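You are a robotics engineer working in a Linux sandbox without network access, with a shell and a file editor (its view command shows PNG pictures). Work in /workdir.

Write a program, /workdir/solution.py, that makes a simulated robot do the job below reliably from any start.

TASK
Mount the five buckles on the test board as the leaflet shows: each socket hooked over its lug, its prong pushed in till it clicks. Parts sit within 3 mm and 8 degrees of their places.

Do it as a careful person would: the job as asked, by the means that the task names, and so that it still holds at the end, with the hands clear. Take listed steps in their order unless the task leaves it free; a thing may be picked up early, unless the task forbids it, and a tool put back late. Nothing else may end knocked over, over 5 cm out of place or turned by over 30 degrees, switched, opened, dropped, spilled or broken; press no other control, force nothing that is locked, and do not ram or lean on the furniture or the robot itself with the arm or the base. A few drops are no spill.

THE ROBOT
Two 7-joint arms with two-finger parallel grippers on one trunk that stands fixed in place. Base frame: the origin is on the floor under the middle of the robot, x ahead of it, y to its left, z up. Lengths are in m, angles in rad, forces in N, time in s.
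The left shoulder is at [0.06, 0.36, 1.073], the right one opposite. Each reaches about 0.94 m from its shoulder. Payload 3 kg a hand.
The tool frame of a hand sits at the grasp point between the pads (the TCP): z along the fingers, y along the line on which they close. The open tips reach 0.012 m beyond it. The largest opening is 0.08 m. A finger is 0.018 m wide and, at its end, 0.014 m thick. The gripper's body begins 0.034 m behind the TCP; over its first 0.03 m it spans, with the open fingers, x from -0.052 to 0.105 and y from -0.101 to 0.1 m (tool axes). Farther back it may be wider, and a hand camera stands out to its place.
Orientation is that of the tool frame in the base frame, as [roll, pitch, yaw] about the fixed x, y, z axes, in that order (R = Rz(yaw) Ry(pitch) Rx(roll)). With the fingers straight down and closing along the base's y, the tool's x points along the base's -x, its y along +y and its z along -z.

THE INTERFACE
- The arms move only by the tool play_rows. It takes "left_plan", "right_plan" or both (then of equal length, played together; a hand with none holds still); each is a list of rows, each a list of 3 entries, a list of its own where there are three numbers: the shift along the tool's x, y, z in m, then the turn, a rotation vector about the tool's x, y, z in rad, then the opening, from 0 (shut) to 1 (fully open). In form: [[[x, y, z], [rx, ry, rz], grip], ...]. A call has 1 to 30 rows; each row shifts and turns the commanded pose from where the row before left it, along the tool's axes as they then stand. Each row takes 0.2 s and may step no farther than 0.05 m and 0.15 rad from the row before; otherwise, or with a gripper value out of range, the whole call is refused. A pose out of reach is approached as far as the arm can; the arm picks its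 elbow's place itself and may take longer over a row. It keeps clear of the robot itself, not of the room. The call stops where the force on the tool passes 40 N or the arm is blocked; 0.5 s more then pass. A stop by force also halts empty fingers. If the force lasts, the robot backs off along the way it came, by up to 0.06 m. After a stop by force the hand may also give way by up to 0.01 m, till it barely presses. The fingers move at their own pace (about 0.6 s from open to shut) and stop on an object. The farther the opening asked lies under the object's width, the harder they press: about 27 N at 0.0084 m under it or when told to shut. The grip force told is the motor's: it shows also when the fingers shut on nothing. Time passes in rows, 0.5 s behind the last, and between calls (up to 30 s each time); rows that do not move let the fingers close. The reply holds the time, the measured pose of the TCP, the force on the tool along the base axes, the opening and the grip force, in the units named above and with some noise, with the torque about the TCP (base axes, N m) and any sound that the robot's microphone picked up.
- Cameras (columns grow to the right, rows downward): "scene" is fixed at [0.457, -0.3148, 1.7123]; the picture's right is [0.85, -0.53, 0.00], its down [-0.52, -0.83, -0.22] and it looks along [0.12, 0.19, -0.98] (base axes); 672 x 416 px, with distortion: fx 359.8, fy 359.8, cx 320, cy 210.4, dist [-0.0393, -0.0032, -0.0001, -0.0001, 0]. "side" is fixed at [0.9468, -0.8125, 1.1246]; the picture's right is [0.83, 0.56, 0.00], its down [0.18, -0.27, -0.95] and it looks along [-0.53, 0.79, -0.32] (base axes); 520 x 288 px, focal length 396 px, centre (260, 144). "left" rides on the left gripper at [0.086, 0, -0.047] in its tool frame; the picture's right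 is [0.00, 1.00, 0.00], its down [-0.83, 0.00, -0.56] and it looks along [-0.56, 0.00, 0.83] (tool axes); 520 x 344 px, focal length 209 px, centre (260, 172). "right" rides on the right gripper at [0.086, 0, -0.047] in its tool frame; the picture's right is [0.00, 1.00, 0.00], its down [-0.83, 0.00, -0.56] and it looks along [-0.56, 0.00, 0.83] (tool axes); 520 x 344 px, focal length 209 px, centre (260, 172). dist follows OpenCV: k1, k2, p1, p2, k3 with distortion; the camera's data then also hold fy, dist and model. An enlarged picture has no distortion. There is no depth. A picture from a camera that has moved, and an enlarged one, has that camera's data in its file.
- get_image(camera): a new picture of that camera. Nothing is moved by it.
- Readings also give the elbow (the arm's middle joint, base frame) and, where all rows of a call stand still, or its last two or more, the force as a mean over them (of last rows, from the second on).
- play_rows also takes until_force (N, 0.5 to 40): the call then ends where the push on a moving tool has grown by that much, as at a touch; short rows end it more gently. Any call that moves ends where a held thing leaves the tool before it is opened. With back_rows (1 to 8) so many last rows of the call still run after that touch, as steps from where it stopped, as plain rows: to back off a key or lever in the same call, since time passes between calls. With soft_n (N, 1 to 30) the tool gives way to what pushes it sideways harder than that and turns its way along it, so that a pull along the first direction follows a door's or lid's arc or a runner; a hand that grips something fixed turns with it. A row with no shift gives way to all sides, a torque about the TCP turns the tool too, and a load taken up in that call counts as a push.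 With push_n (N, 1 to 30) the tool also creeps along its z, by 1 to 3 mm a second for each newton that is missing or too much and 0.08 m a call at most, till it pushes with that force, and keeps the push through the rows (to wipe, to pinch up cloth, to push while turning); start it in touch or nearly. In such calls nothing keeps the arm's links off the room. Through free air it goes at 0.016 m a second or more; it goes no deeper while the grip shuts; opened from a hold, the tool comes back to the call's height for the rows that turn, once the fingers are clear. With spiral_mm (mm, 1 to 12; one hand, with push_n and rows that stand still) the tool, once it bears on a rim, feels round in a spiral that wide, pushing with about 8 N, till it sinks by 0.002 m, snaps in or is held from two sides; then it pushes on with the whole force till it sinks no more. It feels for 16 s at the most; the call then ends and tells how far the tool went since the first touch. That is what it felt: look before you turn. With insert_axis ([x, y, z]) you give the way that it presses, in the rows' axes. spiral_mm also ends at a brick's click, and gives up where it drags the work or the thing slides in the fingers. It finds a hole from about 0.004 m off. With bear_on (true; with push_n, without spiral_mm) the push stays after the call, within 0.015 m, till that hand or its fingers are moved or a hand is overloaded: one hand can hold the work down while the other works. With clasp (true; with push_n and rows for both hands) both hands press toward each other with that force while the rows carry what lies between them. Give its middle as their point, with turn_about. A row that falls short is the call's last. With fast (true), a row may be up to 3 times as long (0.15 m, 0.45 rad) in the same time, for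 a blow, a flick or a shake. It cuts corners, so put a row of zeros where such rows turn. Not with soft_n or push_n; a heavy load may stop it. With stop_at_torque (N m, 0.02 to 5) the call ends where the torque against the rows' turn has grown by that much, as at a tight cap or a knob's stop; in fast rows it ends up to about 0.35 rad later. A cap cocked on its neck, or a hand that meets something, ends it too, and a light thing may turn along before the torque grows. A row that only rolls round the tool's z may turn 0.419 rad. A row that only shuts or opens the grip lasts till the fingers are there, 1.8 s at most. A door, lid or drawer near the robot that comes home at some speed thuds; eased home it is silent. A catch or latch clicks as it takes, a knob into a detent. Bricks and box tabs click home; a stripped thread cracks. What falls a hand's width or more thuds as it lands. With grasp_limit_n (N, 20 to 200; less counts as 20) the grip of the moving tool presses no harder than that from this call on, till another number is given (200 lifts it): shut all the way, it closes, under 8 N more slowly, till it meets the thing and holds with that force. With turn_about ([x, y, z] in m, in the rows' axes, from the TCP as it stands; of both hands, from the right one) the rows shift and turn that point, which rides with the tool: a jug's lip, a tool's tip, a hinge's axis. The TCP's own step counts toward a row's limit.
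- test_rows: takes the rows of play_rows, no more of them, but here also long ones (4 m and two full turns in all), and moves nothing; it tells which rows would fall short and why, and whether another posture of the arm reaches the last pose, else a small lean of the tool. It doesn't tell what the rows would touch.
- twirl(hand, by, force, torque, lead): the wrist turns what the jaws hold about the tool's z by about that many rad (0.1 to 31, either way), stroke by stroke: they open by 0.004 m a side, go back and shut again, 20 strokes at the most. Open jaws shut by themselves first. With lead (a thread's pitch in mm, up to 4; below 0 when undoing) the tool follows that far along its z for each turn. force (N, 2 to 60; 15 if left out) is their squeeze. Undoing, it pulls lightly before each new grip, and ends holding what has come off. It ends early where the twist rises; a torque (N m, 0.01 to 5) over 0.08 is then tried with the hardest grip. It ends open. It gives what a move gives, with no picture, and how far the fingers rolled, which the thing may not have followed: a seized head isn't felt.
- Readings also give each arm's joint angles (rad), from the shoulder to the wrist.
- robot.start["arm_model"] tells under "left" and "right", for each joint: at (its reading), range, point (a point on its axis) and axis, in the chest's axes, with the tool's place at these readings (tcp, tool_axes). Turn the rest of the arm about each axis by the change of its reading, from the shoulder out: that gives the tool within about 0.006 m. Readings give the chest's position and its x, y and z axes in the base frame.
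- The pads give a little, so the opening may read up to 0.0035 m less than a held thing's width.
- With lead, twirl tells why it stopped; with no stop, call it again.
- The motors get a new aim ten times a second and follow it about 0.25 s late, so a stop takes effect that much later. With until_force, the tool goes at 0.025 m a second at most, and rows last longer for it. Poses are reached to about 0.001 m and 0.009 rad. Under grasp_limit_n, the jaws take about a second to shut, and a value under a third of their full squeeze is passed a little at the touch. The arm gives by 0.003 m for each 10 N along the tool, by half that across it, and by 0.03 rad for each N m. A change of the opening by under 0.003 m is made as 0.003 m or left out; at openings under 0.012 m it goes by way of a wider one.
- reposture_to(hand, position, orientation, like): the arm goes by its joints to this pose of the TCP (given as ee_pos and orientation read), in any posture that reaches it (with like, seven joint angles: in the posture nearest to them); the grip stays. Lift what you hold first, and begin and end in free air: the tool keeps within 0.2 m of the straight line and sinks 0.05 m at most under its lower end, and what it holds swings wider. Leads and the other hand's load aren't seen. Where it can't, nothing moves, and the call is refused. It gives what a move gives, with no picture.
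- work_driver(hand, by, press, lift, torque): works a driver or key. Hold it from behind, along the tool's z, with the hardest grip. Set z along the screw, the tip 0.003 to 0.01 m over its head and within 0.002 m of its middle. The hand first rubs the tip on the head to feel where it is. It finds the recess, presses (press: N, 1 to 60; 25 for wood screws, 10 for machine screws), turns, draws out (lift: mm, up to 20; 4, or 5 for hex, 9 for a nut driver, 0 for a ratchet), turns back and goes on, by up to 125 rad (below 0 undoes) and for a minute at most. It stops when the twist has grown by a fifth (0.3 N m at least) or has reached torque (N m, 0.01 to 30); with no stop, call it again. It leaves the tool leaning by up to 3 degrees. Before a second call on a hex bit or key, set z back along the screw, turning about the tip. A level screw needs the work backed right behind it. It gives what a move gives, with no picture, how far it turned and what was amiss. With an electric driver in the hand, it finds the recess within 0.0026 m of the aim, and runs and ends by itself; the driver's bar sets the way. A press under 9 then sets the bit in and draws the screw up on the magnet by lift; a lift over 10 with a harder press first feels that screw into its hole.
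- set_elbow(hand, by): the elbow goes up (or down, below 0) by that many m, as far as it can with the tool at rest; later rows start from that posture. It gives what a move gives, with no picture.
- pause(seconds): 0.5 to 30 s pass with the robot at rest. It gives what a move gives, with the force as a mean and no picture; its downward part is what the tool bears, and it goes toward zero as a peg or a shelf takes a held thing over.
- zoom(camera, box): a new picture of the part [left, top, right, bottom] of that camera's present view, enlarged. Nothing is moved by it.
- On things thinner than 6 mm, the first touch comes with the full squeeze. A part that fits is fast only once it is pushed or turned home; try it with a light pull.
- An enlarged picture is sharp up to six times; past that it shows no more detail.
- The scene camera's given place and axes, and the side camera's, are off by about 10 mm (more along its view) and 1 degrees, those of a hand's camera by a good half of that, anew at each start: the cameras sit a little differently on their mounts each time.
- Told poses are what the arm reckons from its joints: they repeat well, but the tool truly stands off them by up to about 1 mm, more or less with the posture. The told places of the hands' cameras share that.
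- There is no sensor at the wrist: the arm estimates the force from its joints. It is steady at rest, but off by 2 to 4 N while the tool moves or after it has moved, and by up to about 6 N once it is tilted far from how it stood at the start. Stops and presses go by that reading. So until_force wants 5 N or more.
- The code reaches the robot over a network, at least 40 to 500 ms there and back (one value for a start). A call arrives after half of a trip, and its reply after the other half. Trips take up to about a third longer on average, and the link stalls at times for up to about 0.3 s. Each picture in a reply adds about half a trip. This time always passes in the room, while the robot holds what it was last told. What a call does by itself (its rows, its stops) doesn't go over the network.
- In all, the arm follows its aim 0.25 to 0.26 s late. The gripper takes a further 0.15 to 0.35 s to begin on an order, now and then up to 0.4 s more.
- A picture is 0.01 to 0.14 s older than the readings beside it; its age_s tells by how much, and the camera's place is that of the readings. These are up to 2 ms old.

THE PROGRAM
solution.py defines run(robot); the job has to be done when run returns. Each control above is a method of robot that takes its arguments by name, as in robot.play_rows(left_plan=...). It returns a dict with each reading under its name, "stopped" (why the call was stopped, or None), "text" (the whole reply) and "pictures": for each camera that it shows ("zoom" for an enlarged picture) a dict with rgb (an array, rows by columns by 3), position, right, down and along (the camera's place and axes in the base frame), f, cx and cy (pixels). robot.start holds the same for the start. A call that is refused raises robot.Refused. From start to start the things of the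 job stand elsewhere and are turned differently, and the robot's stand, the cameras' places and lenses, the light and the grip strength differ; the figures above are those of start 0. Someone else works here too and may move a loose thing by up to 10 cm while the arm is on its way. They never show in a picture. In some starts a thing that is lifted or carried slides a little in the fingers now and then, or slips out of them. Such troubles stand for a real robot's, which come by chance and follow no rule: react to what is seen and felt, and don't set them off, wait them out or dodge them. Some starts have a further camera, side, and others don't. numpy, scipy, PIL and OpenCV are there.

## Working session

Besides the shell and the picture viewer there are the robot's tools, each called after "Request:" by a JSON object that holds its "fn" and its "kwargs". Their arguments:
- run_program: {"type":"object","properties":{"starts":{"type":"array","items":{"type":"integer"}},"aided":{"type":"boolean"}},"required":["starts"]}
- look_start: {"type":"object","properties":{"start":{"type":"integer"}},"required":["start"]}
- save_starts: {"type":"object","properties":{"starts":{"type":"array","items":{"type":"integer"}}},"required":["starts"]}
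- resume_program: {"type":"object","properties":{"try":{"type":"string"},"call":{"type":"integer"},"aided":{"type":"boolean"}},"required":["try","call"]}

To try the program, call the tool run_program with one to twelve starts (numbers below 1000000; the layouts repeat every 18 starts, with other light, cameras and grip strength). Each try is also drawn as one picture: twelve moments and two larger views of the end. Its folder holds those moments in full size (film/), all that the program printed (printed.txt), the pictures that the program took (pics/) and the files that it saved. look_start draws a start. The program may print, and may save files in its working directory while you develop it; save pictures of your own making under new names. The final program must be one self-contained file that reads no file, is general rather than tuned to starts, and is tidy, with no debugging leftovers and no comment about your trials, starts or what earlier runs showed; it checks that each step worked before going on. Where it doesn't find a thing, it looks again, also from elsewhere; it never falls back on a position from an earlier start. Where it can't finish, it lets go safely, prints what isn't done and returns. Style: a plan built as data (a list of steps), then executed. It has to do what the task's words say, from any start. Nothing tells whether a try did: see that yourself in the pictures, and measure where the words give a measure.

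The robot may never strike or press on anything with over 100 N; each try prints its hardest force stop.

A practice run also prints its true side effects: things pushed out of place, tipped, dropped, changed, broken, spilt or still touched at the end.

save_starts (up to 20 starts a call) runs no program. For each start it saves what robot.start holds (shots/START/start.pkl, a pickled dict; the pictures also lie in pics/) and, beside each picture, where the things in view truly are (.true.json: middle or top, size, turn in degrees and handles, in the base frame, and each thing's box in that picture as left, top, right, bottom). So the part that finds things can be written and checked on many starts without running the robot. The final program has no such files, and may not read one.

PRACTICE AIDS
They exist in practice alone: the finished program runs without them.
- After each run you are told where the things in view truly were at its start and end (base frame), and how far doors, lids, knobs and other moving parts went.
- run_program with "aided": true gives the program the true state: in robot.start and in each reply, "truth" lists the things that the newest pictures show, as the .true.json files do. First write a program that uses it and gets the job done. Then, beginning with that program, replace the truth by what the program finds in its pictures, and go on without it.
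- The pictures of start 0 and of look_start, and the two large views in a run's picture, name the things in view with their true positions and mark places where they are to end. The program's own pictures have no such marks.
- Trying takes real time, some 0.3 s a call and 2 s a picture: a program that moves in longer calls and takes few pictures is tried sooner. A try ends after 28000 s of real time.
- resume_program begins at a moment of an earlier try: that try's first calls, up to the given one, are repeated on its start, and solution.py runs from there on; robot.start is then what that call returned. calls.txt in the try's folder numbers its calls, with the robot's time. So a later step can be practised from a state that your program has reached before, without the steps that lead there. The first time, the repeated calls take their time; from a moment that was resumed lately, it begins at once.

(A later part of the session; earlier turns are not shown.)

Request:
{"fn": "run_program", "kwargs": {"starts": [1,3,5,9,13,17]}}

```text
start 1: the program ran to its end; ended at 558 s after 374 calls; force stops 0; side effects: none; picture: runs/020_start1/film.png
truly, at the start (base frame, m): buckle socket middle [0.372, 0.009, 0.726], turned -3.0 degrees; buckle socket middle [0.437, -0.066, 0.726], turned -56.0 degrees; buckle socket middle [0.593, 0.265, 0.726], turned -60.0 degrees; buckle socket middle [0.533, -0.086, 0.726], turned -63.0 degrees; buckle socket middle [0.446, 0.108, 0.727], turned -24.0 degrees; buckle prong middle [0.704, -0.227, 0.726], turned -78.0 degrees; buckle prong middle [0.569, -0.18, 0.726], turned -51.0 degrees; buckle prong middle [0.755, -0.275, 0.726], turned -29.0 degrees; buckle prong middle [0.855, -0.139, 0.726],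 turned -24.0 degrees; buckle prong middle [0.801, -0.209, 0.727], turned -63.0 degrees; bearing block middle [0.781, -0.357, 0.743], turned -39.0 degrees; leaflet middle [0.854, 0.124, 0.853], turned -40.0 degrees; bearing block middle [0.827, -0.311, 0.743], turned -31.0 degrees; bearing block middle [0.824, -0.4, 0.743], turned -54.0 degrees; bearing block middle [0.87, -0.354, 0.743], turned -49.0 degrees; tumbler barrel middle [0.909, -0.272, 0.769], turned 135.0 degrees
truly, at the end (base frame, m): buckle socket middle [0.591, 0.115, 0.742], turned -46.0 degrees; buckle socket middle [0.627, 0.076, 0.742], turned -45.0 degrees; buckle socket middle [0.667, 0.034, 0.742], turned -45.0 degrees; buckle socket middle [0.71, -0.012, 0.742], turned -45.0 degrees; buckle socket middle [0.758, -0.064, 0.743], turned -45.0 degrees; buckle prong middle [0.578, 0.102, 0.742], turned -46.0 degrees; buckle prong middle [0.614, 0.063, 0.742], turned -45.0 degrees; buckle prong middle [0.653, 0.021, 0.742], turned -45.0 degrees; buckle prong middle [0.697, -0.025, 0.742], turned -45.0 degrees; buckle prong middle [0.745, -0.077, 0.743], turned -45.0 degrees; door lever middle [0.609, 0.625, 1.021], turned to -0.0 degrees (shut 0.0, open 40.0)
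truly, parts that move: door lever turns from 0 (shut) to 40 (open) degrees: -0 at the start, -0 to -0 on the way, -0 at the end

start 3: the program ran to its end; ended at 502 s after 344 calls; force stops 0; side effects: none; picture: runs/020_start3/film.png
truly, at the start (base frame, m): buckle socket middle [0.331, 0.019, 0.726], turned -48.0 degrees; buckle socket middle [0.442, -0.087, 0.726], turned -84.0 degrees; buckle socket middle [0.488, 0.145, 0.726], turned -53.0 degrees; buckle socket middle [0.483, -0.158, 0.726], turned -40.0 degrees; buckle socket middle [0.426, 0.058, 0.727], turned -40.0 degrees; buckle prong middle [0.57, -0.244, 0.726], turned -46.0 degrees; buckle prong middle [0.539, -0.211, 0.726], turned -46.0 degrees; buckle prong middle [0.688, -0.318, 0.726], turned -24.0 degrees; buckle prong middle [0.86, -0.122, 0.726], turned -72.0 degrees; buckle prong middle [0.776, -0.234, 0.727], turned -70.0 degrees; leaflet middle [0.744, 0.156, 0.853], turned -49.0 degrees; test board middle [0.615, -0.042, 0.736], turned -45.0 degrees; bearing block middle [0.746, -0.392, 0.743], turned -39.0 degrees; bearing block middle [0.792, -0.346, 0.743], turned -31.0 degrees; light switch rocker middle [0.802, 0.307, 1.193], turned to 7.0 degrees (shut -7.0, open 7.0); bearing block middle [0.788, -0.435, 0.743], turned -54.0 degrees
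truly, at the end (base frame, m): buckle socket middle [0.556, 0.079, 0.742], turned -45.0 degrees; buckle socket middle [0.591, 0.041, 0.742], turned -45.0 degrees; buckle socket middle [0.631, -0.001, 0.742], turned -45.0 degrees; buckle socket middle [0.674, -0.047, 0.742], turned -45.0 degrees; buckle socket middle [0.722, -0.099, 0.743], turned -45.0 degrees; buckle prong middle [0.543, 0.066, 0.742], turned -45.0 degrees; buckle prong middle [0.578, 0.028, 0.742], turned -45.0 degrees; buckle prong middle [0.618, -0.014, 0.742], turned -45.0 degrees; buckle prong middle [0.661, -0.06, 0.742], turned -45.0 degrees; buckle prong middle [0.709, -0.112, 0.743], turned -45.0 degrees; door lever middle [0.573, 0.589, 1.021], turned to -0.0 degrees (shut 0.0, open 40.0); light switch rocker middle [0.802, 0.307, 1.193], turned to 7.0 degrees (shut -7.0, open 7.0)
truly, parts that move: light switch rocker turns from -7 (shut) to 7 (open) degrees: 7 at the start, 7 to 7 on the way, 7 at the end; door lever turns from 0 (shut) to 40 (open) degrees: -0 at the start, -0 to -0 on the way, -0 at the end

start 5: the program ran to its end; ended at 617 s after 346 calls; force stops 0; side effects: none; picture: runs/020_start5/film.png
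truly, at the start (base frame, m): buckle socket middle [0.404, -0.094, 0.726], turned -10.0 degrees; buckle socket middle [0.365, -0.056, 0.726], turned -61.0 degrees; buckle socket middle [0.489, 0.116, 0.726], turned -35.0 degrees; buckle socket middle [0.479, -0.154, 0.726], turned -59.0 degrees; buckle socket middle [0.394, 0.056, 0.727], turned -24.0 degrees; buckle prong middle [0.516, -0.274, 0.726], turned -44.0 degrees; buckle prong middle [0.491, -0.23, 0.726], turned -63.0 degrees; buckle prong middle [0.664, -0.326, 0.726], turned 7.0 degrees; buckle prong middle [0.832, -0.195, 0.726], turned -43.0 degrees; buckle prong middle [0.716, -0.243, 0.727], turned -43.0 degrees; bearing block middle [0.711, -0.428, 0.743], turned -39.0 degrees; bearing block middle [0.757, -0.382, 0.743], turned -31.0 degrees; leaflet middle [0.743, 0.088, 0.853], turned -44.0 degrees; bearing block middle [0.753, -0.47, 0.743], turned -54.0 degrees; test board middle [0.58, -0.078, 0.736], turned -45.0 degrees; bearing block middle [0.799, -0.424, 0.743], turned -49.0 degrees
truly, at the end (base frame, m): buckle socket middle [0.52, 0.044, 0.742], turned -45.0 degrees; buckle socket middle [0.556, 0.006, 0.742], turned -45.0 degrees; buckle socket middle [0.595, -0.036, 0.742], turned -46.0 degrees; buckle socket middle [0.638, -0.082, 0.742], turned -45.0 degrees; buckle socket middle [0.687, -0.134, 0.743], turned -45.0 degrees; buckle prong middle [0.507, 0.031, 0.742], turned -45.0 degrees; buckle prong middle [0.543, -0.007, 0.742], turned -45.0 degrees; buckle prong middle [0.582, -0.049, 0.742], turned -46.0 degrees; buckle prong middle [0.625, -0.095, 0.742], turned -45.0 degrees; buckle prong middle [0.673, -0.147, 0.743], turned -45.0 degrees; door middle [0.334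, 0.758, 0.999], turned to 0.0 degrees (shut 0.0, open 100.0)
truly, parts that move: door turns from 0 (shut) to 100 (open) degrees: 0 at the start, 0 to 0 on the way, 0 at the end

start 9: the program ran to its end; ended at 606 s after 371 calls; force stops 0; side effects: none; picture: runs/020_start9/film.png
truly, at the start (base frame, m): buckle socket middle [0.441, 0.011, 0.726], turned -30.0 degrees; buckle socket middle [0.506, -0.01, 0.726], turned -55.0 degrees; buckle socket middle [0.669, 0.243, 0.726], turned -66.0 degrees; buckle socket middle [0.552, -0.091, 0.726], turned -49.0 degrees; buckle socket middle [0.529, 0.139, 0.727], turned -36.0 degrees; buckle prong middle [0.68, -0.15, 0.726], turned -32.0 degrees; buckle prong middle [0.623, -0.12, 0.726], turned -48.0 degrees; buckle prong middle [0.751, -0.233, 0.726], turned -61.0 degrees; buckle prong middle [0.902, -0.107, 0.726], turned -48.0 degrees; buckle prong middle [0.909, -0.195, 0.727], turned -47.0 degrees; test board middle [0.721, -0.007, 0.736], turned -45.0 degrees; door lever middle [0.679, 0.625, 1.021], turned to -0.0 degrees (shut 0.0, open 40.0)
truly, at the end (base frame, m): buckle socket middle [0.661, 0.115, 0.742], turned -45.0 degrees; buckle socket middle [0.697, 0.077, 0.742], turned -45.0 degrees; buckle socket middle [0.737, 0.035, 0.742], turned -45.0 degrees; buckle socket middle [0.78, -0.011, 0.742], turned -45.0 degrees; buckle socket middle [0.828, -0.063, 0.743], turned -45.0 degrees; buckle prong middle [0.648, 0.102, 0.742], turned -45.0 degrees; buckle prong middle [0.684, 0.064, 0.742], turned -45.0 degrees; buckle prong middle [0.723, 0.022, 0.742], turned -45.0 degrees; buckle prong middle [0.767, -0.025, 0.742], turned -45.0 degrees; buckle prong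 middle [0.815, -0.077, 0.743], turned -45.0 degrees; door lever middle [0.679, 0.625, 1.021], turned to -0.0 degrees (shut 0.0, open 40.0)
truly, parts that move: door lever turns from 0 (shut) to 40 (open) degrees: -0 at the start, -0 to -0 on the way, -0 at the end

start 13: the program ran to its end; ended at 681 s after 393 calls; force stops 0; side effects: none; picture: runs/020_start13/film.png
truly, at the start (base frame, m): buckle socket middle [0.403, -0.028, 0.726], turned -37.0 degrees; buckle socket middle [0.424, -0.089, 0.726], turned -21.0 degrees; buckle socket middle [0.543, 0.119, 0.726], turned -14.0 degrees; buckle socket middle [0.514, -0.196, 0.726], turned -63.0 degrees; buckle socket middle [0.465, 0.05, 0.727], turned -40.0 degrees; buckle prong middle [0.651, -0.307, 0.726], turned -71.0 degrees; buckle prong middle [0.607, -0.21, 0.726], turned -29.0 degrees; buckle prong middle [0.726, -0.348, 0.726], turned -35.0 degrees; buckle prong middle [0.876, -0.195, 0.726], turned -26.0 degrees; buckle prong middle [0.81, -0.239, 0.727], turned -44.0 degrees; leaflet middle [0.77, 0.106, 0.853], turned -46.0 degrees; door lever middle [0.609, 0.554, 1.021], turned to -0.0 degrees (shut 0.0, open 40.0); test board middle [0.651, -0.078, 0.736], turned -45.0 degrees; bearing block middle [0.781, -0.428, 0.743], turned -39.0 degrees; bearing block middle [0.827, -0.382, 0.743], turned -31.0 degrees
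truly, at the end (base frame, m): buckle socket middle [0.591, 0.045, 0.742], turned -45.0 degrees; buckle socket middle [0.627, 0.006, 0.742], turned -45.0 degrees; buckle socket middle [0.667, -0.036, 0.742], turned -45.0 degrees; buckle socket middle [0.71, -0.082, 0.742], turned -45.0 degrees; buckle socket middle [0.758, -0.134, 0.743], turned -45.0 degrees; buckle prong middle [0.577, 0.031, 0.742], turned -45.0 degrees; buckle prong middle [0.614, -0.007, 0.742], turned -45.0 degrees; buckle prong middle [0.653, -0.049, 0.742], turned -45.0 degrees; buckle prong middle [0.696, -0.096, 0.742], turned -45.0 degrees; buckle prong middle [0.744, -0.147, 0.743], turned -45.0 degrees; door lever middle [0.609, 0.554, 1.021], turned to -0.0 degrees (shut 0.0, open 40.0); door middle [0.404, 0.758, 0.999], turned to 0.0 degrees (shut 0.0, open 100.0)
truly, parts that move: door lever turns from 0 (shut) to 40 (open) degrees: -0 at the start, -0 to -0 on the way, -0 at the end; door turns from 0 (shut) to 100 (open) degrees: 0 at the start, 0 to 0 on the way, 0 at the end
green prong, push it in till it clicks: the green prong catches on its socket

start 17: the program ran to its end; ended at 1373 s after 810 calls; force stops 0; side effects: none; picture: runs/020_start17/film.png
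truly, at the start (base frame, m): buckle socket middle [0.276, 0.139, 0.726], turned 23.0 degrees; buckle socket middle [0.369, 0.166, 0.726], turned 8.0 degrees; buckle socket middle [0.294, 0.347, 0.726], turned -6.0 degrees; buckle socket middle [0.474, 0.14, 0.726], turned 20.0 degrees; buckle socket middle [0.303, 0.282, 0.727], turned -1.0 degrees; buckle prong middle [0.722, 0.171, 0.726], turned -1.0 degrees; buckle prong middle [0.577, 0.142, 0.726], turned 14.0 degrees; buckle prong middle [0.773, 0.159, 0.726], turned -3.0 degrees; buckle prong middle [0.784, 0.372, 0.726], turned -15.0 degrees; buckle prong middle [0.757, 0.258, 0.727], turned -17.0 degrees; light switch rocker middle [0.4, 0.684, 1.193], turned to 7.0 degrees (shut -7.0, open 7.0); leaflet middle [0.561, 0.563, 0.853], turned 3.0 degrees; test board middle [0.515, 0.305, 0.736], turned 0.0 degrees; door lever middle [0.039, 0.722, 1.021], turned to -0.0 degrees (shut 0.0, open 40.0)
truly, at the end (base frame, m): buckle socket middle [0.276, 0.139, 0.726], turned 23.0 degrees; buckle socket middle [0.369, 0.166, 0.726], turned 8.0 degrees; buckle socket middle [0.294, 0.347, 0.726], turned -6.0 degrees; buckle socket middle [0.474, 0.14, 0.726], turned 20.0 degrees; buckle socket middle [0.631, 0.341, 0.743], turned 0.0 degrees; buckle prong middle [0.722, 0.171, 0.726], turned -1.0 degrees; buckle prong middle [0.577, 0.142, 0.726], turned 14.0 degrees; buckle prong middle [0.773, 0.159, 0.726], turned -3.0 degrees; buckle prong middle [0.784, 0.372, 0.726], turned -15.0 degrees; buckle prong middle [0.631, 0.322, 0.743], turned 0.0 degrees; light switch rocker middle [0.4, 0.684, 1.193], turned to 7.0 degrees (shut -7.0, open 7.0); leaflet middle [0.561, 0.563, 0.853], turned 3.0 degrees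; test board middle [0.515, 0.305, 0.736], turned 0.0 degrees
truly, parts that move: light switch rocker turns from -7 (shut) to 7 (open) degrees: 7 at the start, 7 to 7 on the way, 7 at the end; door lever turns from 0 (shut) to 40 (open) degrees: -0 at the start, -0 to -0 on the way, -0 at the end
green socket, lay it where the jaws have room: the right arm fell short
green socket, lay it where the jaws have room: the right arm fell short
green socket, lay it where the jaws have room: the right arm fell short
green socket, lay it where the jaws have room: the right arm fell short
green socket, lay it where the jaws have room: the right arm fell short
yellow socket, hook it over its lug: the right arm fell short
yellow socket, hook it over its lug: the right arm fell short
yellow socket, hook it over its lug: the right arm fell short
yellow socket, hook it over its lug: the right arm fell short
yellow socket, hook it over its lug: the right arm fell short
red socket, hook it over its lug: the right arm fell short
red socket, hook it over its lug: the right arm fell short
red socket, hook it over its lug: the right arm fell short
red socket, hook it over its lug: the right arm fell short
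red socket, hook it over its lug: the right arm fell short
blue socket, lay it where the jaws have room: the right arm fell short
blue socket, lay it where the jaws have room: the right arm fell short
blue socket, lay it where the jaws have room: the right arm fell short
blue socket, lay it where the jaws have room: the left arm was stopped on its way
blue socket, lay it where the jaws have room: the left arm was stopped on its way
blue socket, lay it where the jaws have room: the left arm was stopped on its way
black prong, push it in till it clicks: the left arm fell short
Not done: green socket, lay it where the jaws have room.
Not done: green socket, hook it over its lug.
Not done: yellow socket, hook it over its lug.
Not done: red socket, hook it over its lug.
Not done: blue socket, lay it where the jaws have room.
Not done: blue socket, hook it over its lug.
Not done: green prong, lay it before its socket.
Not done: green prong, push it in till it clicks.
Not done: yellow prong, lay it before its socket.
Not done: yellow prong, push it in till it clicks.
Not done: red prong, lay it before its socket.
Not done: red prong, push it in till it clicks.
Not done: blue prong, lay it before its socket.
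Not done: blue prong, push it in till it clicks.
Not done: red prong, see that its buckle still holds.
Not done: yellow prong, see that its buckle still holds.
Not done: green prong, see that its buckle still holds.
Not done: blue prong, see that its buckle still holds.
```

```bash
cd /workdir && python3 summ.py 020
```

```text
020_start1 t  552.2  grip 35.1 minsup 0.67 snaps [18, 19, 23, 20, 19] lower 0.4 0.7 0.1 1.3 0.7 0.7 -0.6 1.3 -0.6 1.2
      234.4 #154   lying black socket moved [0.3, -0.3, -0.0, 0.0, -0.0, 0.3] at [116.3, 11.2, -0.0, 0.0, -0.0, 0.3] 0.67 ov 31
      471.1 #317   SLIDE blue prong ('right', '
020_start3 t  496.4  grip 42.6 minsup 0.67 snaps [16, 19, 17, 17, 18] lower 0.6 1.2 -0.1 1.2 -0.5 1.3 0.7 1.1 0.4 1.0
      175.0 #119   lying black socket moved [0.6, 0.4, -0.0, 0.0, -0.0, 0.4] at [116.6, 12.0, -0.0, 0.0, -0.0, 0.4] 0.67 ov 27
      407.2 #277   SLIDE blue prong ('right', '
      422.3 #287   lying blue prong moved [-6.5, 4.1, 0.0, 0.0, 0.0, -0.4] at [249.3, 95.4, -16.0, 0.0, 0.0, -27.1] 0.94 ov 52
      422.3 #287   SLIDE blue prong ('right', '
020_start5 t  610.4  grip 28.6 minsup 0.74 snaps [13, 18, 18, 21, 17] lower -0.1 1.7 -0.6 1.5 -0.3 0.8 0.8 0.8 0.1 0.4
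020_start9 t  599.2  grip 36.8 minsup 0.70 snaps [16, 21, 19, 14, 20] lower 0.2 0.8 1.0 1.1 0.1 0.6 1.1 17.3 18.0 1.5 -0.2 1.3
      433.1 #272   SLIDE black prong ('right', 
      509.2 #316   SLIDE blue prong ('right', '
020_start13 t  674.3  grip 26.5 minsup 0.56 snaps [16, 22, 22, 28, 14] lower 0.0 0.5 -0.3 1.1 0.7 0.9 0.1 0.9 -0.1 1.0
       73.6 #47   SLIDE green socket ('right', 
      347.8 #190 PRINT green prong, push it in till it clicks: the green prong catches on its socket
      434.9 #245   held yellow prong [-0.5, -0.2, 0.2, -0.5, 0.2, 0.4] 0.56 ov 48
020_start17 t 1372.8  grip 32.9 minsup 0.71 snaps [18] lower 0.2 0.4
       82.7 #50 PRINT green socket, lay it where the jaws have room: the right arm fell short
      137.4 #82 PRINT green socket, lay it where the jaws have room: the right arm fell short
      192.7 #114 PRINT green socket, lay it where the jaws have room: the right arm fell short
      247.1 #146 PRINT green socket, lay it where the jaws have room: the right arm fell short
      301.3 #178 PRINT green socket, lay it where the jaws have room: the right arm fell short
      356.0 #210 PRINT yellow socket, hook it over its lug: the right arm fell short
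      410.9 #242 PRINT yellow socket, hook it over its lug: the right arm fell short
      465.6 #274 PRINT yellow socket, hook it over its lug: the right arm fell short
      520.7 #306 PRINT yellow socket, hook it over its lug: the right arm fell short
      575.5 #338 PRINT yellow socket, hook it over its lug: the right arm fell short
      630.8 #370 PRINT red socket, hook it over its lug: the right arm fell short
      685.4 #402 PRINT red socket, hook it over its lug: the right arm fell short
      740.5 #434 PRINT red socket, hook it over its lug: the right arm fell short
      795.4 #466 PRINT red socket, hook it over its lug: the right arm fell short
      849.2 #498 PRINT red socket, hook it over its lug: the right arm fell short
      982.7 #567 PRINT blue socket, lay it where the jaws have room: the right arm fell short
     1036.9 #598 PRINT blue socket, lay it where the jaws have room: the right arm fell short
     1091.2 #629 PRINT blue socket, lay it where the jaws have room: the right arm fell short
     1143.5 #659    STOP stopped in row 16 (left hand): the arm was blocked (forearm on something outside); the commanded pose is now the measured one
     1143.5 #659 PRINT blue socket, lay it where the jaws have room: the left arm was stopped on its way
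     1186.2 #688    STOP stopped in row 15 (left hand): the arm was blocked; the commanded pose is now the measured one
     1186.2 #688 PRINT blue socket, lay it where the jaws have room: the left arm was stopped on its way
     1209.9 #705    STOP stopped in row 7 (left hand): the arm was blocked; the commanded pose is now the measured one
     1209.9 #705 PRINT blue socket, lay it where the jaws have room: the left arm was stopped on its way
     1289.3 #756 PRINT black prong, push it in till it clicks: the left arm fell short
     1372.8 #810 PRINT Not done: green socket, lay it where the jaws have room.
     1372.8 #810 PRINT Not done: green socket, hook it over its lug.
     1372.8 #810 PRINT Not done: yellow socket, hook it over its lug.
     1372.8 #810 PRINT Not done: red socket, hook it over its lug.
     1372.8 #810 PRINT Not done: blue socket, lay it where the jaws have room.
     1372.8 #810 PRINT Not done: blue socket, hook it over its lug.
     1372.8 #810 PRINT Not done: green prong, lay it before its socket.
     1372.8 #810 PRINT Not done: green prong, push it in till it clicks.
     1372.8 #810 PRINT Not done: yellow prong, lay it before its socket.
     1372.8 #810 PRINT Not done: yellow prong, push it in till it clicks.
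     1372.8 #810 PRINT Not done: red prong, lay it before its socket.
     1372.8 #810 PRINT Not done: red prong, push it in till it clicks.
     1372.8 #810 PRINT Not done: blue prong, lay it before its socket.
     1372.8 #810 PRINT Not done: blue prong, push it in till it clicks.
     1372.8 #810 PRINT Not done: red prong, see that its buckle still holds.
     1372.8 #810 PRINT Not done: yellow prong, see that its buckle still holds.
     1372.8 #810 PRINT Not done: green prong, see that its buckle still holds.
     1372.8 #810 PRINT Not done: blue prong, see that its buckle still holds.
```

```bash
cd /workdir/runs/020_start17 && grep -v "anyhow\|press" log.txt | sed -n '4,12p' | cut -c1-170; grep -v "anyhow\|press" log.txt | awk '$1>880 && $1<1330' | grep -v "SURVEY\|survey\|jaws\|lying" | cut -c1-170; sed -n '46,52p;655,661p' calls.txt | tr '\n' ';'
```

```text
  30.4 #19 cal left [514.5, 304.0, 735.4, 0.0, 0.0, -0.1] fix [-2.6, -6.4, 13.9, 0.5, -0.2, 0.4] frame [0.0, 0.0, 0.0, 0.0, 0.0, 0.0]
  71.5 #48 survey missing []
  71.5 #48 STEP ('green socket', 'lay it where the jaws have room', 1)
  71.5 #48   GRIP green socket ('right', 'hold', [0.0, 27.1, 16.9, 10.0, 0.0, 0.0], 'jaws 42', 'slack 72', False) 0.0s
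  82.7 #50 PRINT green socket, lay it where the jaws have room: the right arm fell short
  82.7 #50 STEP ('green socket', 'lay it where the jaws have room', 2)
  82.7 #50 SURVEY
 127.4 #80 survey missing []
 127.4 #80 STEP ('green socket', 'lay it where the jaws have room', 3)
 894.6 #528    route left [(236, -140, 314), (236, -140, 314), (-186, -23, 314), (-186, -23, 314)]
 912.0 #534    lower left -0.0 off [-0.3  0.2] F [0.1 1.  1.4] False
 912.0 #535 gripforce 0.1 32.9
 915.6 #536    route left [(-208, -24, 50), (-208, -24, 50), (118, -36, 50), (118, -36, 50)]
 920.6 #539   held black socket [0.5, -1.5, 0.3, -0.1, -0.1, -0.1] 0.85 ov 274
 925.1 #541    lower left 0.3 off [0.3 0.4] F [-0.2  1.6  1.3] False
 928.2 #542    lower left 2.1 off [-0.1  0.2] F [0.1 1.5 1.5] True
 933.0 #546 STEP ('black socket', 'hook it over its lug', 0)
 933.0 #546    route left [(142, -35, 90), (142, -35, 90), (114, -23, 90), (114, -23, 90)]
 949.7 #552    lower left 0.2 off [-0.2 -0.3] F [0.  2.1 0.5] False
 953.1 #554    route left [(113, -22, 48), (113, -22, 48), (116, 49, 48), (116, 49, 48)]
 956.4 #557   held black socket [-0.4, 0.6, -0.9, 0.3, 0.1, 0.4] 0.91 ov 277
 966.3 #561    lower left 0.4 off [ 0.2 -0.2] F [-0.8  1.3  3.4] False
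1143.5 #659    STOP stopped in row 16 (left hand): the arm was blocked (forearm on something outside); the commanded pose is now the measured one
1186.2 #688    STOP stopped in row 15 (left hand): the arm was blocked; the commanded pose is now the measured one
1209.9 #705    STOP stopped in row 7 (left hand): the arm was blocked; the commanded pose is now the measured one
1212.2 #707 STEP ('black prong', 'lay it before its socket', 0)
1249.9 #735 STEP ('black prong', 'lay it before its socket', 1)
1249.9 #735    route left [(237, -140, 314), (237, -140, 314), (242, -46, 314), (242, -46, 314)]
1261.4 #740    lower left 0.0 off [-0.1 -0.5] F [-1.1  1.3  0.7] False
1265.6 #742    route left [(244, -46, 48), (244, -46, 48), (116, -45, 48), (116, -45, 48)]
1269.3 #745   held black prong [-1.0, 0.1, 1.2, -1.0, -0.2, 0.2] 0.89 ov 364
1273.8 #747    lower left 0.0 off [ 0.1 -1.1] F [-1.4  2.   1.6] False
1276.6 #748    lower left 3.2 off [ 0.3 -0.1] F [-1.3  1.6  0.5] True
1281.2 #752 STEP ('black prong', 'push it in till it clicks', 0)
1281.2 #752    route left [(118, -47, 90), (118, -47, 90), (117, -61, 90), (117, -61, 90)]
1289.3 #756 PRINT black prong, push it in till it clicks: the left arm fell short
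1291.7 #758 STEP ('black prong', 'push it in till it clicks', 1)
46 70.2 s play_rows;47 71.5 s pause;48 71.8 s get_image;49 76.2 s play_rows;50 82.7 s play_rows;51 88.1 s play_rows;52 91.2 s play_rows;655 1132.5 s get_image;656 1136.1 s play_rows;657 1137.4 s pause;658 1137.8 s get_image;659 1143.5 s play_rows;660 1146.5 s play_rows;661 1147.8 s pause;
```

View /workdir/runs/020_start17/film.png

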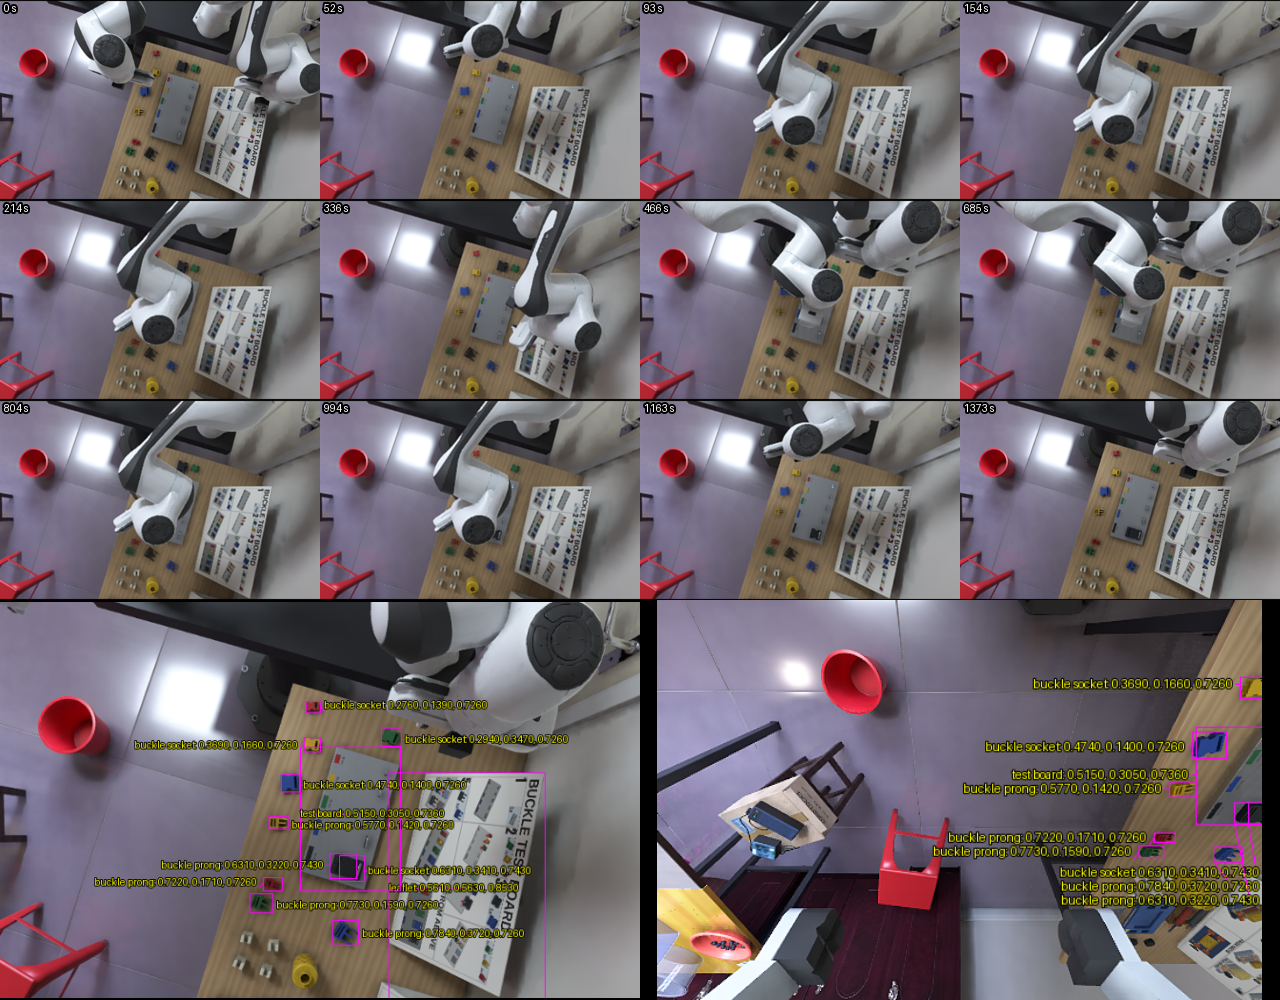

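```bash
cd /workdir && wc -l src/*.py && cat src/a_geom.py src/b_shapes.py src/d_arm.py
```

```text
   97 src/a_geom.py
  162 src/b_shapes.py
  281 src/c_vision.py
  167 src/d_arm.py
  118 src/e_map.py
  233 src/f_bench.py
  101 src/g_plan.py
  297 src/h_steps.py
 1456 total
import copy
import functools
import itertools
from collections import Counter, namedtuple

import cv2
import numpy as np
from scipy.ndimage import gaussian_filter1d
from scipy.optimize import least_squares
from scipy.spatial.transform import Rotation

MM = 1e-3
DEG = np.pi / 180


# ---------------------------------------------------------------------------
# Poses: 4 x 4 matrices
# ---------------------------------------------------------------------------

def rigid(shift=(0, 0, 0), turn=(0, 0, 0)):
    """The pose with this origin and this rotation vector."""
    pose = np.eye(4)
    pose[:3, :3] = cv2.Rodrigues(np.array(turn, float))[0]
    pose[:3, 3] = shift
    return pose


def shifted(x=0.0, y=0.0, z=0.0):
    return rigid((x, y, z))


def raised(pose, height):
    return shifted(z=height) @ pose


def level(place, yaw):
    return rigid(place, (0, 0, yaw))


def inverse(pose):
    return np.linalg.inv(pose)


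def carried(pose, points):
    """Points of a frame, expressed in the frame that the pose is given in."""
    return np.asarray(points, float) @ pose[:3, :3].T + pose[:3, 3]


def turn_of(pose):
    return Rotation.from_matrix(pose[:3, :3]).as_rotvec()


def yaw_of(pose):
    return np.arctan2(pose[1, 0], pose[0, 0])


def wrapped(angle):
    return (angle + np.pi) % (2 * np.pi) - np.pi


def apart(a, b):
    """Distance and angle between two poses."""
    step = inverse(a) @ b
    return np.linalg.norm(step[:3, 3]), np.linalg.norm(turn_of(step))


def between(a, b, step, turn):
    """Evenly spaced poses that lead from a to b, ending at b."""
    distance, angle = apart(a, b)
    count = int(max(1, np.ceil(distance / step), np.ceil(angle / turn)))
    rotation = turn_of(inverse(a) @ b)
    shift = b[:3, 3] - a[:3, 3]
    return [rigid(share * shift) @ a @ rigid(turn=share * rotation)
            for share in np.arange(1, count + 1) / count]


def tool_at(place, heading=0.0, lean=0.0):
    """A tool pose with the fingers down, in a level frame.

    At heading 0 the jaws close along x and the hand camera looks along +y.
    A positive lean points the fingers the way that the camera looks.
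    """
    fingers_down = np.eye(4)
    fingers_down[:3, :3] = [[0, -1, 0], [-1, 0, 0], [0, 0, -1]]
    return level(place, heading) @ rigid(turn=(lean, 0, 0)) @ fingers_down


def heading_of(tool):
    return np.arctan2(-tool[1, 1], -tool[0, 1])


def box_points(x, y, z, spacing=1.0):
    """A grid of points that fills a box, corners included."""
    axes = [np.linspace(low, high, int((high - low) / spacing) + 2) for low, high in (x, y, z)]
    return np.stack(np.meshgrid(*axes), -1).reshape(-1, 3)


# ---------------------------------------------------------------------------
# The kit. Drawings are in mm: x to the right, y the way a prong goes in, z up.
# A socket's origin lies under the middle of its mouth and a prong's under the
# middle of its shoulder, so the halves of a shut buckle have the same pose.
# The board's origin is the middle of its top face.
# ---------------------------------------------------------------------------

STRAP = {"red": 15, "yellow": 20, "green": 25, "blue": 32, "black": 40}
LUG_X = {"red": -128.5, "yellow": -76.0, "green": -18.5, "blue": 45.0, "black": 116.0}
LUG_Y, LUG_HEIGHT = 52.6, 16.0
MARK_Y = (-75.8, -64.0)
BOARD_HALF, BOARD_THICKNESS = (157.1, 79.6), 16.0
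SLOT_FROM_END = 7.4
PRONG_BODY = 23.05


def mirrored(half):
    half = np.array(half, float)
    return np.vstack([half, half[::-1] * [-1, 1]])


def oblong(width, near, far, x=0.0):
    return mirrored([(width / 2, near), (width / 2, far)]) + [x, 0]


def arc(x, y, radius, start, end, count):
    return [(x + radius * np.cos(a), y + radius * np.sin(a)) for a in np.linspace(start, end, count)]


def chain(outline, z, closed=True):
    corners = [(x, y, z) for x, y in outline]
    return list(zip(corners, corners[1:] + corners[:closed]))


class Shape:
    """A thing as the edges that a camera sees of it and the upright prisms that fill it."""

    CELL = 0.25

    def __init__(self, edges, prisms, spacing):
        points, tangents = [], []
        for start, end in np.array(edges, float):
            length = np.linalg.norm(end - start)
            count = max(1, int(length / spacing))
            points += [start + (end - start) * (k + 0.5) / count for k in range(count)]
            tangents += [(end - start) / length] * count
        self.points, self.tangents = np.array(points) * MM, np.array(tangents)
        self.edges, self.prisms = edges, prisms
        outlines = np.vstack([outline for outline, _, _ in prisms])
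        self.top = max(high for _, _, high in prisms)
        self.corners = box_points(*zip(outlines.min(0), outlines.max(0)), (0, self.top), 1e3) * MM
        self.middle = self.corners.mean(0)
        self.origin = outlines.min(0) - 1
        size = ((outlines.max(0) + 1 - self.origin) / self.CELL).astype(int)
        self.low, self.high = np.full((2, size[1], size[0]), np.nan, np.float32)
        for outline, low, high in prisms:
            cells = np.zeros(self.low.shape, np.uint8)
            cv2.fillPoly(cells, [np.round((outline - self.origin) / self.CELL).astype(np.int32)], 1)
            inside = cv2.erode(cells, np.ones((3, 3))) > 0
            self.low[inside], self.high[inside] = low + 0.05, high - 0.05

    def visible_from(self, eye):
        """Which edge points the thing itself does not hide from an eye in its frame."""
        rays = eye - self.points
        rays /= np.linalg.norm(rays, axis=1, keepdims=True)
        probes = self.points[:, None] / MM + np.arange(0.6, 40, 0.5)[:, None] * rays[:, None]
        cells = np.round((probes[..., :2] - self.origin) / self.CELL).astype(int)
        column = cells[..., 0].clip(0, self.low.shape[1] - 1)
        row = cells[..., 1].clip(0, self.low.shape[0] - 1)
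        return ~((probes[..., 2] > self.low[row, column]) & (probes[..., 2] < self.high[row, column])).any(1)


class Part:
    """One half of a buckle; its sizes grow with the width of the strap.

    The jaws take it at its `waist`, and fingertips slide it by its `back`.
    Its `seat`, and its `lane` on the free ground before that, are poses on the board.
    """

    def __init__(self, colour, kind):
        self.colour, self.kind, self.name = colour, kind, f"{colour} {kind}"
        strap = STRAP[colour]
        extra = strap - 15
        width, height = strap + 8, 10.85 + 0.098 * extra
        socket_length = 32.15 + 0.652 * extra
        arm_length = 18.27 + 0.649 * extra
        notch = (8.5 + 0.263 * extra, 17.4 + 0.53 * extra)
        if kind == "socket":
            self.shape = self._socket(strap, width, height, socket_length, notch, 3.75 + 0.112 * extra)
            self.waist = (notch[1] + socket_length - 4) / 2 * MM
            self.back = socket_length / 2 * MM
        else:
            self.shape = self._prong(strap, width, height, arm_length)
            self.waist = -13 * MM
            self.back = -PRONG_BODY / 2 * MM
        self.size = np.ptp(self.shape.corners, axis=0)
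        self.seat = shifted(LUG_X[colour] * MM, (LUG_Y + SLOT_FROM_END - socket_length) * MM)
        self.lane = self.seat @ shifted(y=-(arm_length + 24 if kind == "prong" else 72) * MM)

    @staticmethod
    def _socket(strap, width, height, length, notch, notch_depth):
        half_chord = (notch[1] - notch[0]) / 2
        radius = (half_chord ** 2 + notch_depth ** 2) / (2 * notch_depth)
        sweep = np.arcsin(half_chord / radius)
        outline = mirrored(
            [(width / 2, 0)]
            + arc(width / 2 - notch_depth + radius, np.mean(notch), radius, np.pi + sweep, np.pi - sweep, 9)
            + arc(width / 2 - 4, length - 4, 4, 0, np.pi / 2, 6))
        slot = oblong(strap, length - SLOT_FROM_END - 3, length - SLOT_FROM_END + 3)
        mouth = oblong(width - 4, 2.05, height - 1.85)
        edges = chain(outline, 0) + chain(outline, height) + chain(slot, height)
        edges += [((a[0], 0, a[1]), (b[0], 0, b[1])) for a, b in chain(mouth, 0)]
        edges += [((x, y, 0), (x, y, height)) for x in (-width / 2, width / 2) for y in (0, *notch)]
        return Shape(edges, [(outline, 0, height)], 0.8)

    @staticmethod
    def _prong(strap, width, height, length):
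        side, low, high = width / 2, 2.4, height - 2.4
        body = mirrored(arc(side - 4, 4 - PRONG_BODY, 4, -np.pi / 2, 0, 6) + [(side, 0)])
        barb = (1.58 + 0.427 * length, 2.2 + 0.659 * length)
        arm = np.array([(side - 3, 0), (side - 3, barb[0]), (side - 1.15, barb[0]), (side - 1.15, barb[1]),
                        (side - 4.7, length), (side - 6.6, length), (side - 5.23, barb[0]), (side - 5.23, 0)])
        guide = oblong(1.43 + 0.113 * strap, 0, 0.797 * length)
        tines = [arm, arm * [-1, 1], guide]
        edges = chain(body, 0) + chain(body, height)
        edges += chain(oblong(strap, -11.2, -7.1), height) + chain(oblong(strap, -18.74, -14.6), height)
        edges += [((x, 0, 0), (x, 0, height)) for x in (-side, side)]
        for tine in tines:
            edges += chain(tine, low, closed=False) + chain(tine, high, closed=False)
        return Shape(edges, [(body, 0, height)] + [(tine, low, high) for tine in tines], 0.8)


def board_shape():
    """The board's outline, its colour marks and its lugs."""
    edges = chain(oblong(2 * BOARD_HALF[0], -BOARD_HALF[1], BOARD_HALF[1]), 0)
    prisms = []
    for colour, x in LUG_X.items():
        edges += chain(oblong(STRAP[colour] + 6.75, *MARK_Y, x), 0)
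        width, near, far = STRAP[colour] - 1.75, LUG_Y - 2.2, LUG_Y + 2.2
        side = [(width / 2, 0), (width / 2, LUG_HEIGHT - 2.2), (width / 2 - 1.75, LUG_HEIGHT - 0.4)]
        for a, b in chain(mirrored(side) + [x, 0], 0):
            edges += [((a[0], y, a[1]), (b[0], y, b[1])) for y in (near, far)]
        prisms.append((oblong(width, near, far, x), 0, LUG_HEIGHT - 1.2))
    return Shape(edges, prisms, 1.5)


BOARD = board_shape()
BOARD_PLATE = MM * box_points((-BOARD_HALF[0], BOARD_HALF[0]), (-BOARD_HALF[1], BOARD_HALF[1]),
                              (-BOARD_THICKNESS, 0), 1e3)
LUGS = [MM * box_points((x - STRAP[colour] / 2, x + STRAP[colour] / 2), (LUG_Y - 3, LUG_Y + 3), (0, LUG_HEIGHT), 1e3)
        for colour, x in LUG_X.items()]
TABLE_Z = -BOARD_THICKNESS * MM
SOCKETS = {colour: Part(colour, "socket") for colour in STRAP}
PRONGS = {colour: Part(colour, "prong") for colour in STRAP}
PARTS = [*SOCKETS.values(), *PRONGS.values()]


def buckle_shape(colour):
    socket, prong = SOCKETS[colour].shape, PRONGS[colour].shape
    return Shape(socket.edges + prong.edges, prong.prisms + socket.prisms, 0.8)


# ---------------------------------------------------------------------------
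# An arm
# ---------------------------------------------------------------------------

FULL_OPENING = 80 * MM
FINGER_END, FINGER_HALF_WIDTH = 13 * MM, 9 * MM
WRIST_BACK, WRIST_ASIDE = 0.207, 0.088
FULL_FOLD, FULL_STRETCH = 0.22, 0.72
WRIST_SWING = 155 * DEG
LONGEST_CALL = 30


class Trouble(Exception):
    """Something went wrong; the message tells what."""


def finger_boxes(opening):
    """The tips and roots of both fingers as ranges along the tool's axes."""
    return [((-half, half), sorted((side * opening / 2, side * (opening / 2 + thickness))), depth)
            for side in (-1, 1)
            for half, thickness, depth in ((FINGER_HALF_WIDTH, 14.5 * MM, (-6 * MM, FINGER_END)),
                                           (10.5 * MM, 26 * MM, (-34 * MM, -6 * MM)))]


HAND_BOXES = MM * np.array([
    [(-21, 21), (-101, 101), (-60, -34)],
    [(-30, 30), (-101, 101), (-100, -60)],
    [(-52, -30), (-15, 15), (-90, -50)],
    [(78, 110), (-21, 21), (-72, -38)],
    [(30, 80), (-15, 15), (-100, -60)],
    [(-50, 50), (-50, 50), (-290, -100)]])
HAND_BODY = np.vstack([box_points(*box, 16 * MM) for box in HAND_BOXES])


@functools.lru_cache(maxsize=None)
def hand_points(opening):
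    """Points that fill the hand, set closest in the fingertips."""
    return np.vstack([HAND_BODY] + [box_points(*box, 3.5 * MM if box[2][1] > 0 else 9 * MM)
                                    for box in finger_boxes(opening)])


class Arm:
    """One arm with its gripper and its camera."""

    def __init__(self, robot, side):
        self.robot, self.side = robot, side
        self.shoulder = np.add(robot.start["chest position"], robot.start["arm_model"][side]["point"][0])
        self.jaws = FULL_OPENING
        self.frame = self.fix = np.eye(4)
        self.calibrated = False
        self.heard = ""
        self.read(robot.start)
        self.lens = View(robot.start["pictures"][side])
        self.mount = inverse(self.pose) @ self.lens.told

    @property
    def pose(self):
        return self.frame @ self.told

    def read(self, reply):
        angles = reply[f"{self.side}_orientation"]
        self.told = rigid(reply[f"{self.side}_ee_pos"], Rotation.from_euler("xyz", angles).as_rotvec())
        self.opening = reply[f"{self.side}_opening"]
        self.force = np.array(reply[f"{self.side}_ft_force"])
        self.stopped = reply.get("stopped")
        self.heard += str(reply.get("heard", ""))

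    def clicked(self):
        return "snap" in self.heard or "click" in self.heard

    def slack(self, tool):
        """By how much a tool pose lies within the arm's reach, at its far or its near end."""
        flange = carried(tool, (0, 0, -WRIST_BACK)) - self.shoulder
        along = flange @ tool[:3, 2]
        wrist = np.hypot(along, np.linalg.norm(flange - along * tool[:3, 2]) - WRIST_ASIDE)
        return min(FULL_STRETCH - wrist, wrist - FULL_FOLD, np.linalg.norm(flange[:2]) - FULL_FOLD)

    def easy_heading(self, place):
        """The heading that leaves the last joint in the middle of its range."""
        outward = np.arctan2(*(place - self.shoulder)[1::-1]) - 90 * DEG
        return outward + (45 * DEG if self.side == "right" else -45 * DEG)

    def twist(self, tool):
        return wrapped(heading_of(tool) - self.easy_heading(tool[:3, 3]))

    def can_reach(self, tool, margin=0.0):
        return self.slack(tool) > margin and abs(self.twist(tool)) < WRIST_SWING

    def viewpoint(self, eye, heading, lean):
        """A tool pose that brings the camera as near to this place and heading as is easy to reach."""
        easy, bias = self.easy_heading(eye), self.twist(self.pose) / 2
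        twist = np.clip(wrapped(heading - easy - bias) + bias, -125 * DEG, 125 * DEG)
        tool = tool_at((0, 0, 0), easy + twist, lean)
        tool = rigid(eye - carried(tool, self.mount[:3, 3])) @ tool
        outward = (tool[:3, 3] - self.shoulder) * [1, 1, 0]
        outward /= np.linalg.norm(outward)
        options = [rigid(shift * outward) @ tool for shift in sorted(np.arange(-0.4, 0.3, 0.01), key=abs)]
        return next((option for option in options if self.slack(option) > 40 * MM), tool)

    def plan(self, poses):
        """The rows that lead through these poses, as an argument for the robot."""
        steps = [inverse(a) @ b for a, b in zip([self.pose] + poses, poses)]
        rows = [[step[:3, 3].tolist(), turn_of(step).tolist(), self.jaws / FULL_OPENING] for step in steps]
        return {f"{self.side}_plan": rows}

    def follow(self, poses, **options):
        """Go through these poses, unless something stops the arm."""
        for first in range(0, len(poses), LONGEST_CALL):
            self.read(self.robot.play_rows(**self.plan(poses[first:first + LONGEST_CALL]), **options))
            if self.stopped:
                break

    def move(self, target, step, **options):
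        self.follow(between(self.pose, target, step, 0.05), **options)

    def path(self, stations):
        """Poses that lead through the stations, with the wrist turning the way that its range allows."""
        poses = [self.pose]
        for station in stations:
            turn = self.twist(station) - self.twist(poses[-1])
            if abs(turn) > 90 * DEG:
                middle = (station[:3, 3] + poses[-1][:3, 3]) / 2
                halfway = tool_at(middle, self.easy_heading(middle) + self.twist(poses[-1]) + turn / 2)
                poses += between(poses[-1], halfway, 30 * MM, 0.12)
            distance, angle = apart(poses[-1], station)
            if distance > 0.1 * MM or angle > 0.1 * DEG:
                poses += between(poses[-1], station, 30 * MM, 0.12) + [station]
        return poses[1:]

    def travel(self, stations):
        """Go briskly through free air."""
        self.follow(self.path(stations))
        if self.stopped:
            raise Trouble(f"the {self.side} arm was stopped on its way")
        distance, angle = apart(self.pose, stations[-1])
        if distance > 10 * MM or angle > 5 * DEG:
            raise Trouble(f"the {self.side} arm fell short")

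    def lower(self, target, step, force):
        """Go down to a pose, but only till the hand touches; gives the height that is left."""
        self.move(target, step, until_force=force)
        return self.pose[2, 3] - target[2, 3]

    def set_jaws(self, opening):
        self.jaws = min(opening, FULL_OPENING)
        self.follow([self.pose] * 3)

    def look(self, points=None, margin=0.0):
        """A picture from the hand camera, enlarged on these points if any are given."""
        if points is None:
            picture = self.robot.get_image(camera=self.side)["pictures"][self.side]
        else:
            camera, size = self.pose @ self.mount @ self.fix, self.lens.size
            pixels = self.lens.project(points, camera)
            pad = margin * self.lens.focal / np.linalg.norm(np.mean(points, 0) - camera[:3, 3])
            low, high = pixels.min(0) - pad, pixels.max(0) + pad
            half = size / 2 * np.clip(((high - low) / size).max(), 1 / 6, 0.95)
            middle = np.clip((low + high) / 2, half, size - half)
            box = np.round([*(middle - half), *(middle + half)]).astype(int).tolist()
            picture = self.robot.zoom(camera=self.side, box=box)["pictures"]["zoom"]
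        view = View(picture, self.fix, self.frame)
        for box in finger_boxes(self.opening):
            view.hide(carried(self.pose, box_points(*box)))
        return view

    def settle(self):
        self.read(self.robot.pause(seconds=0.5))
```

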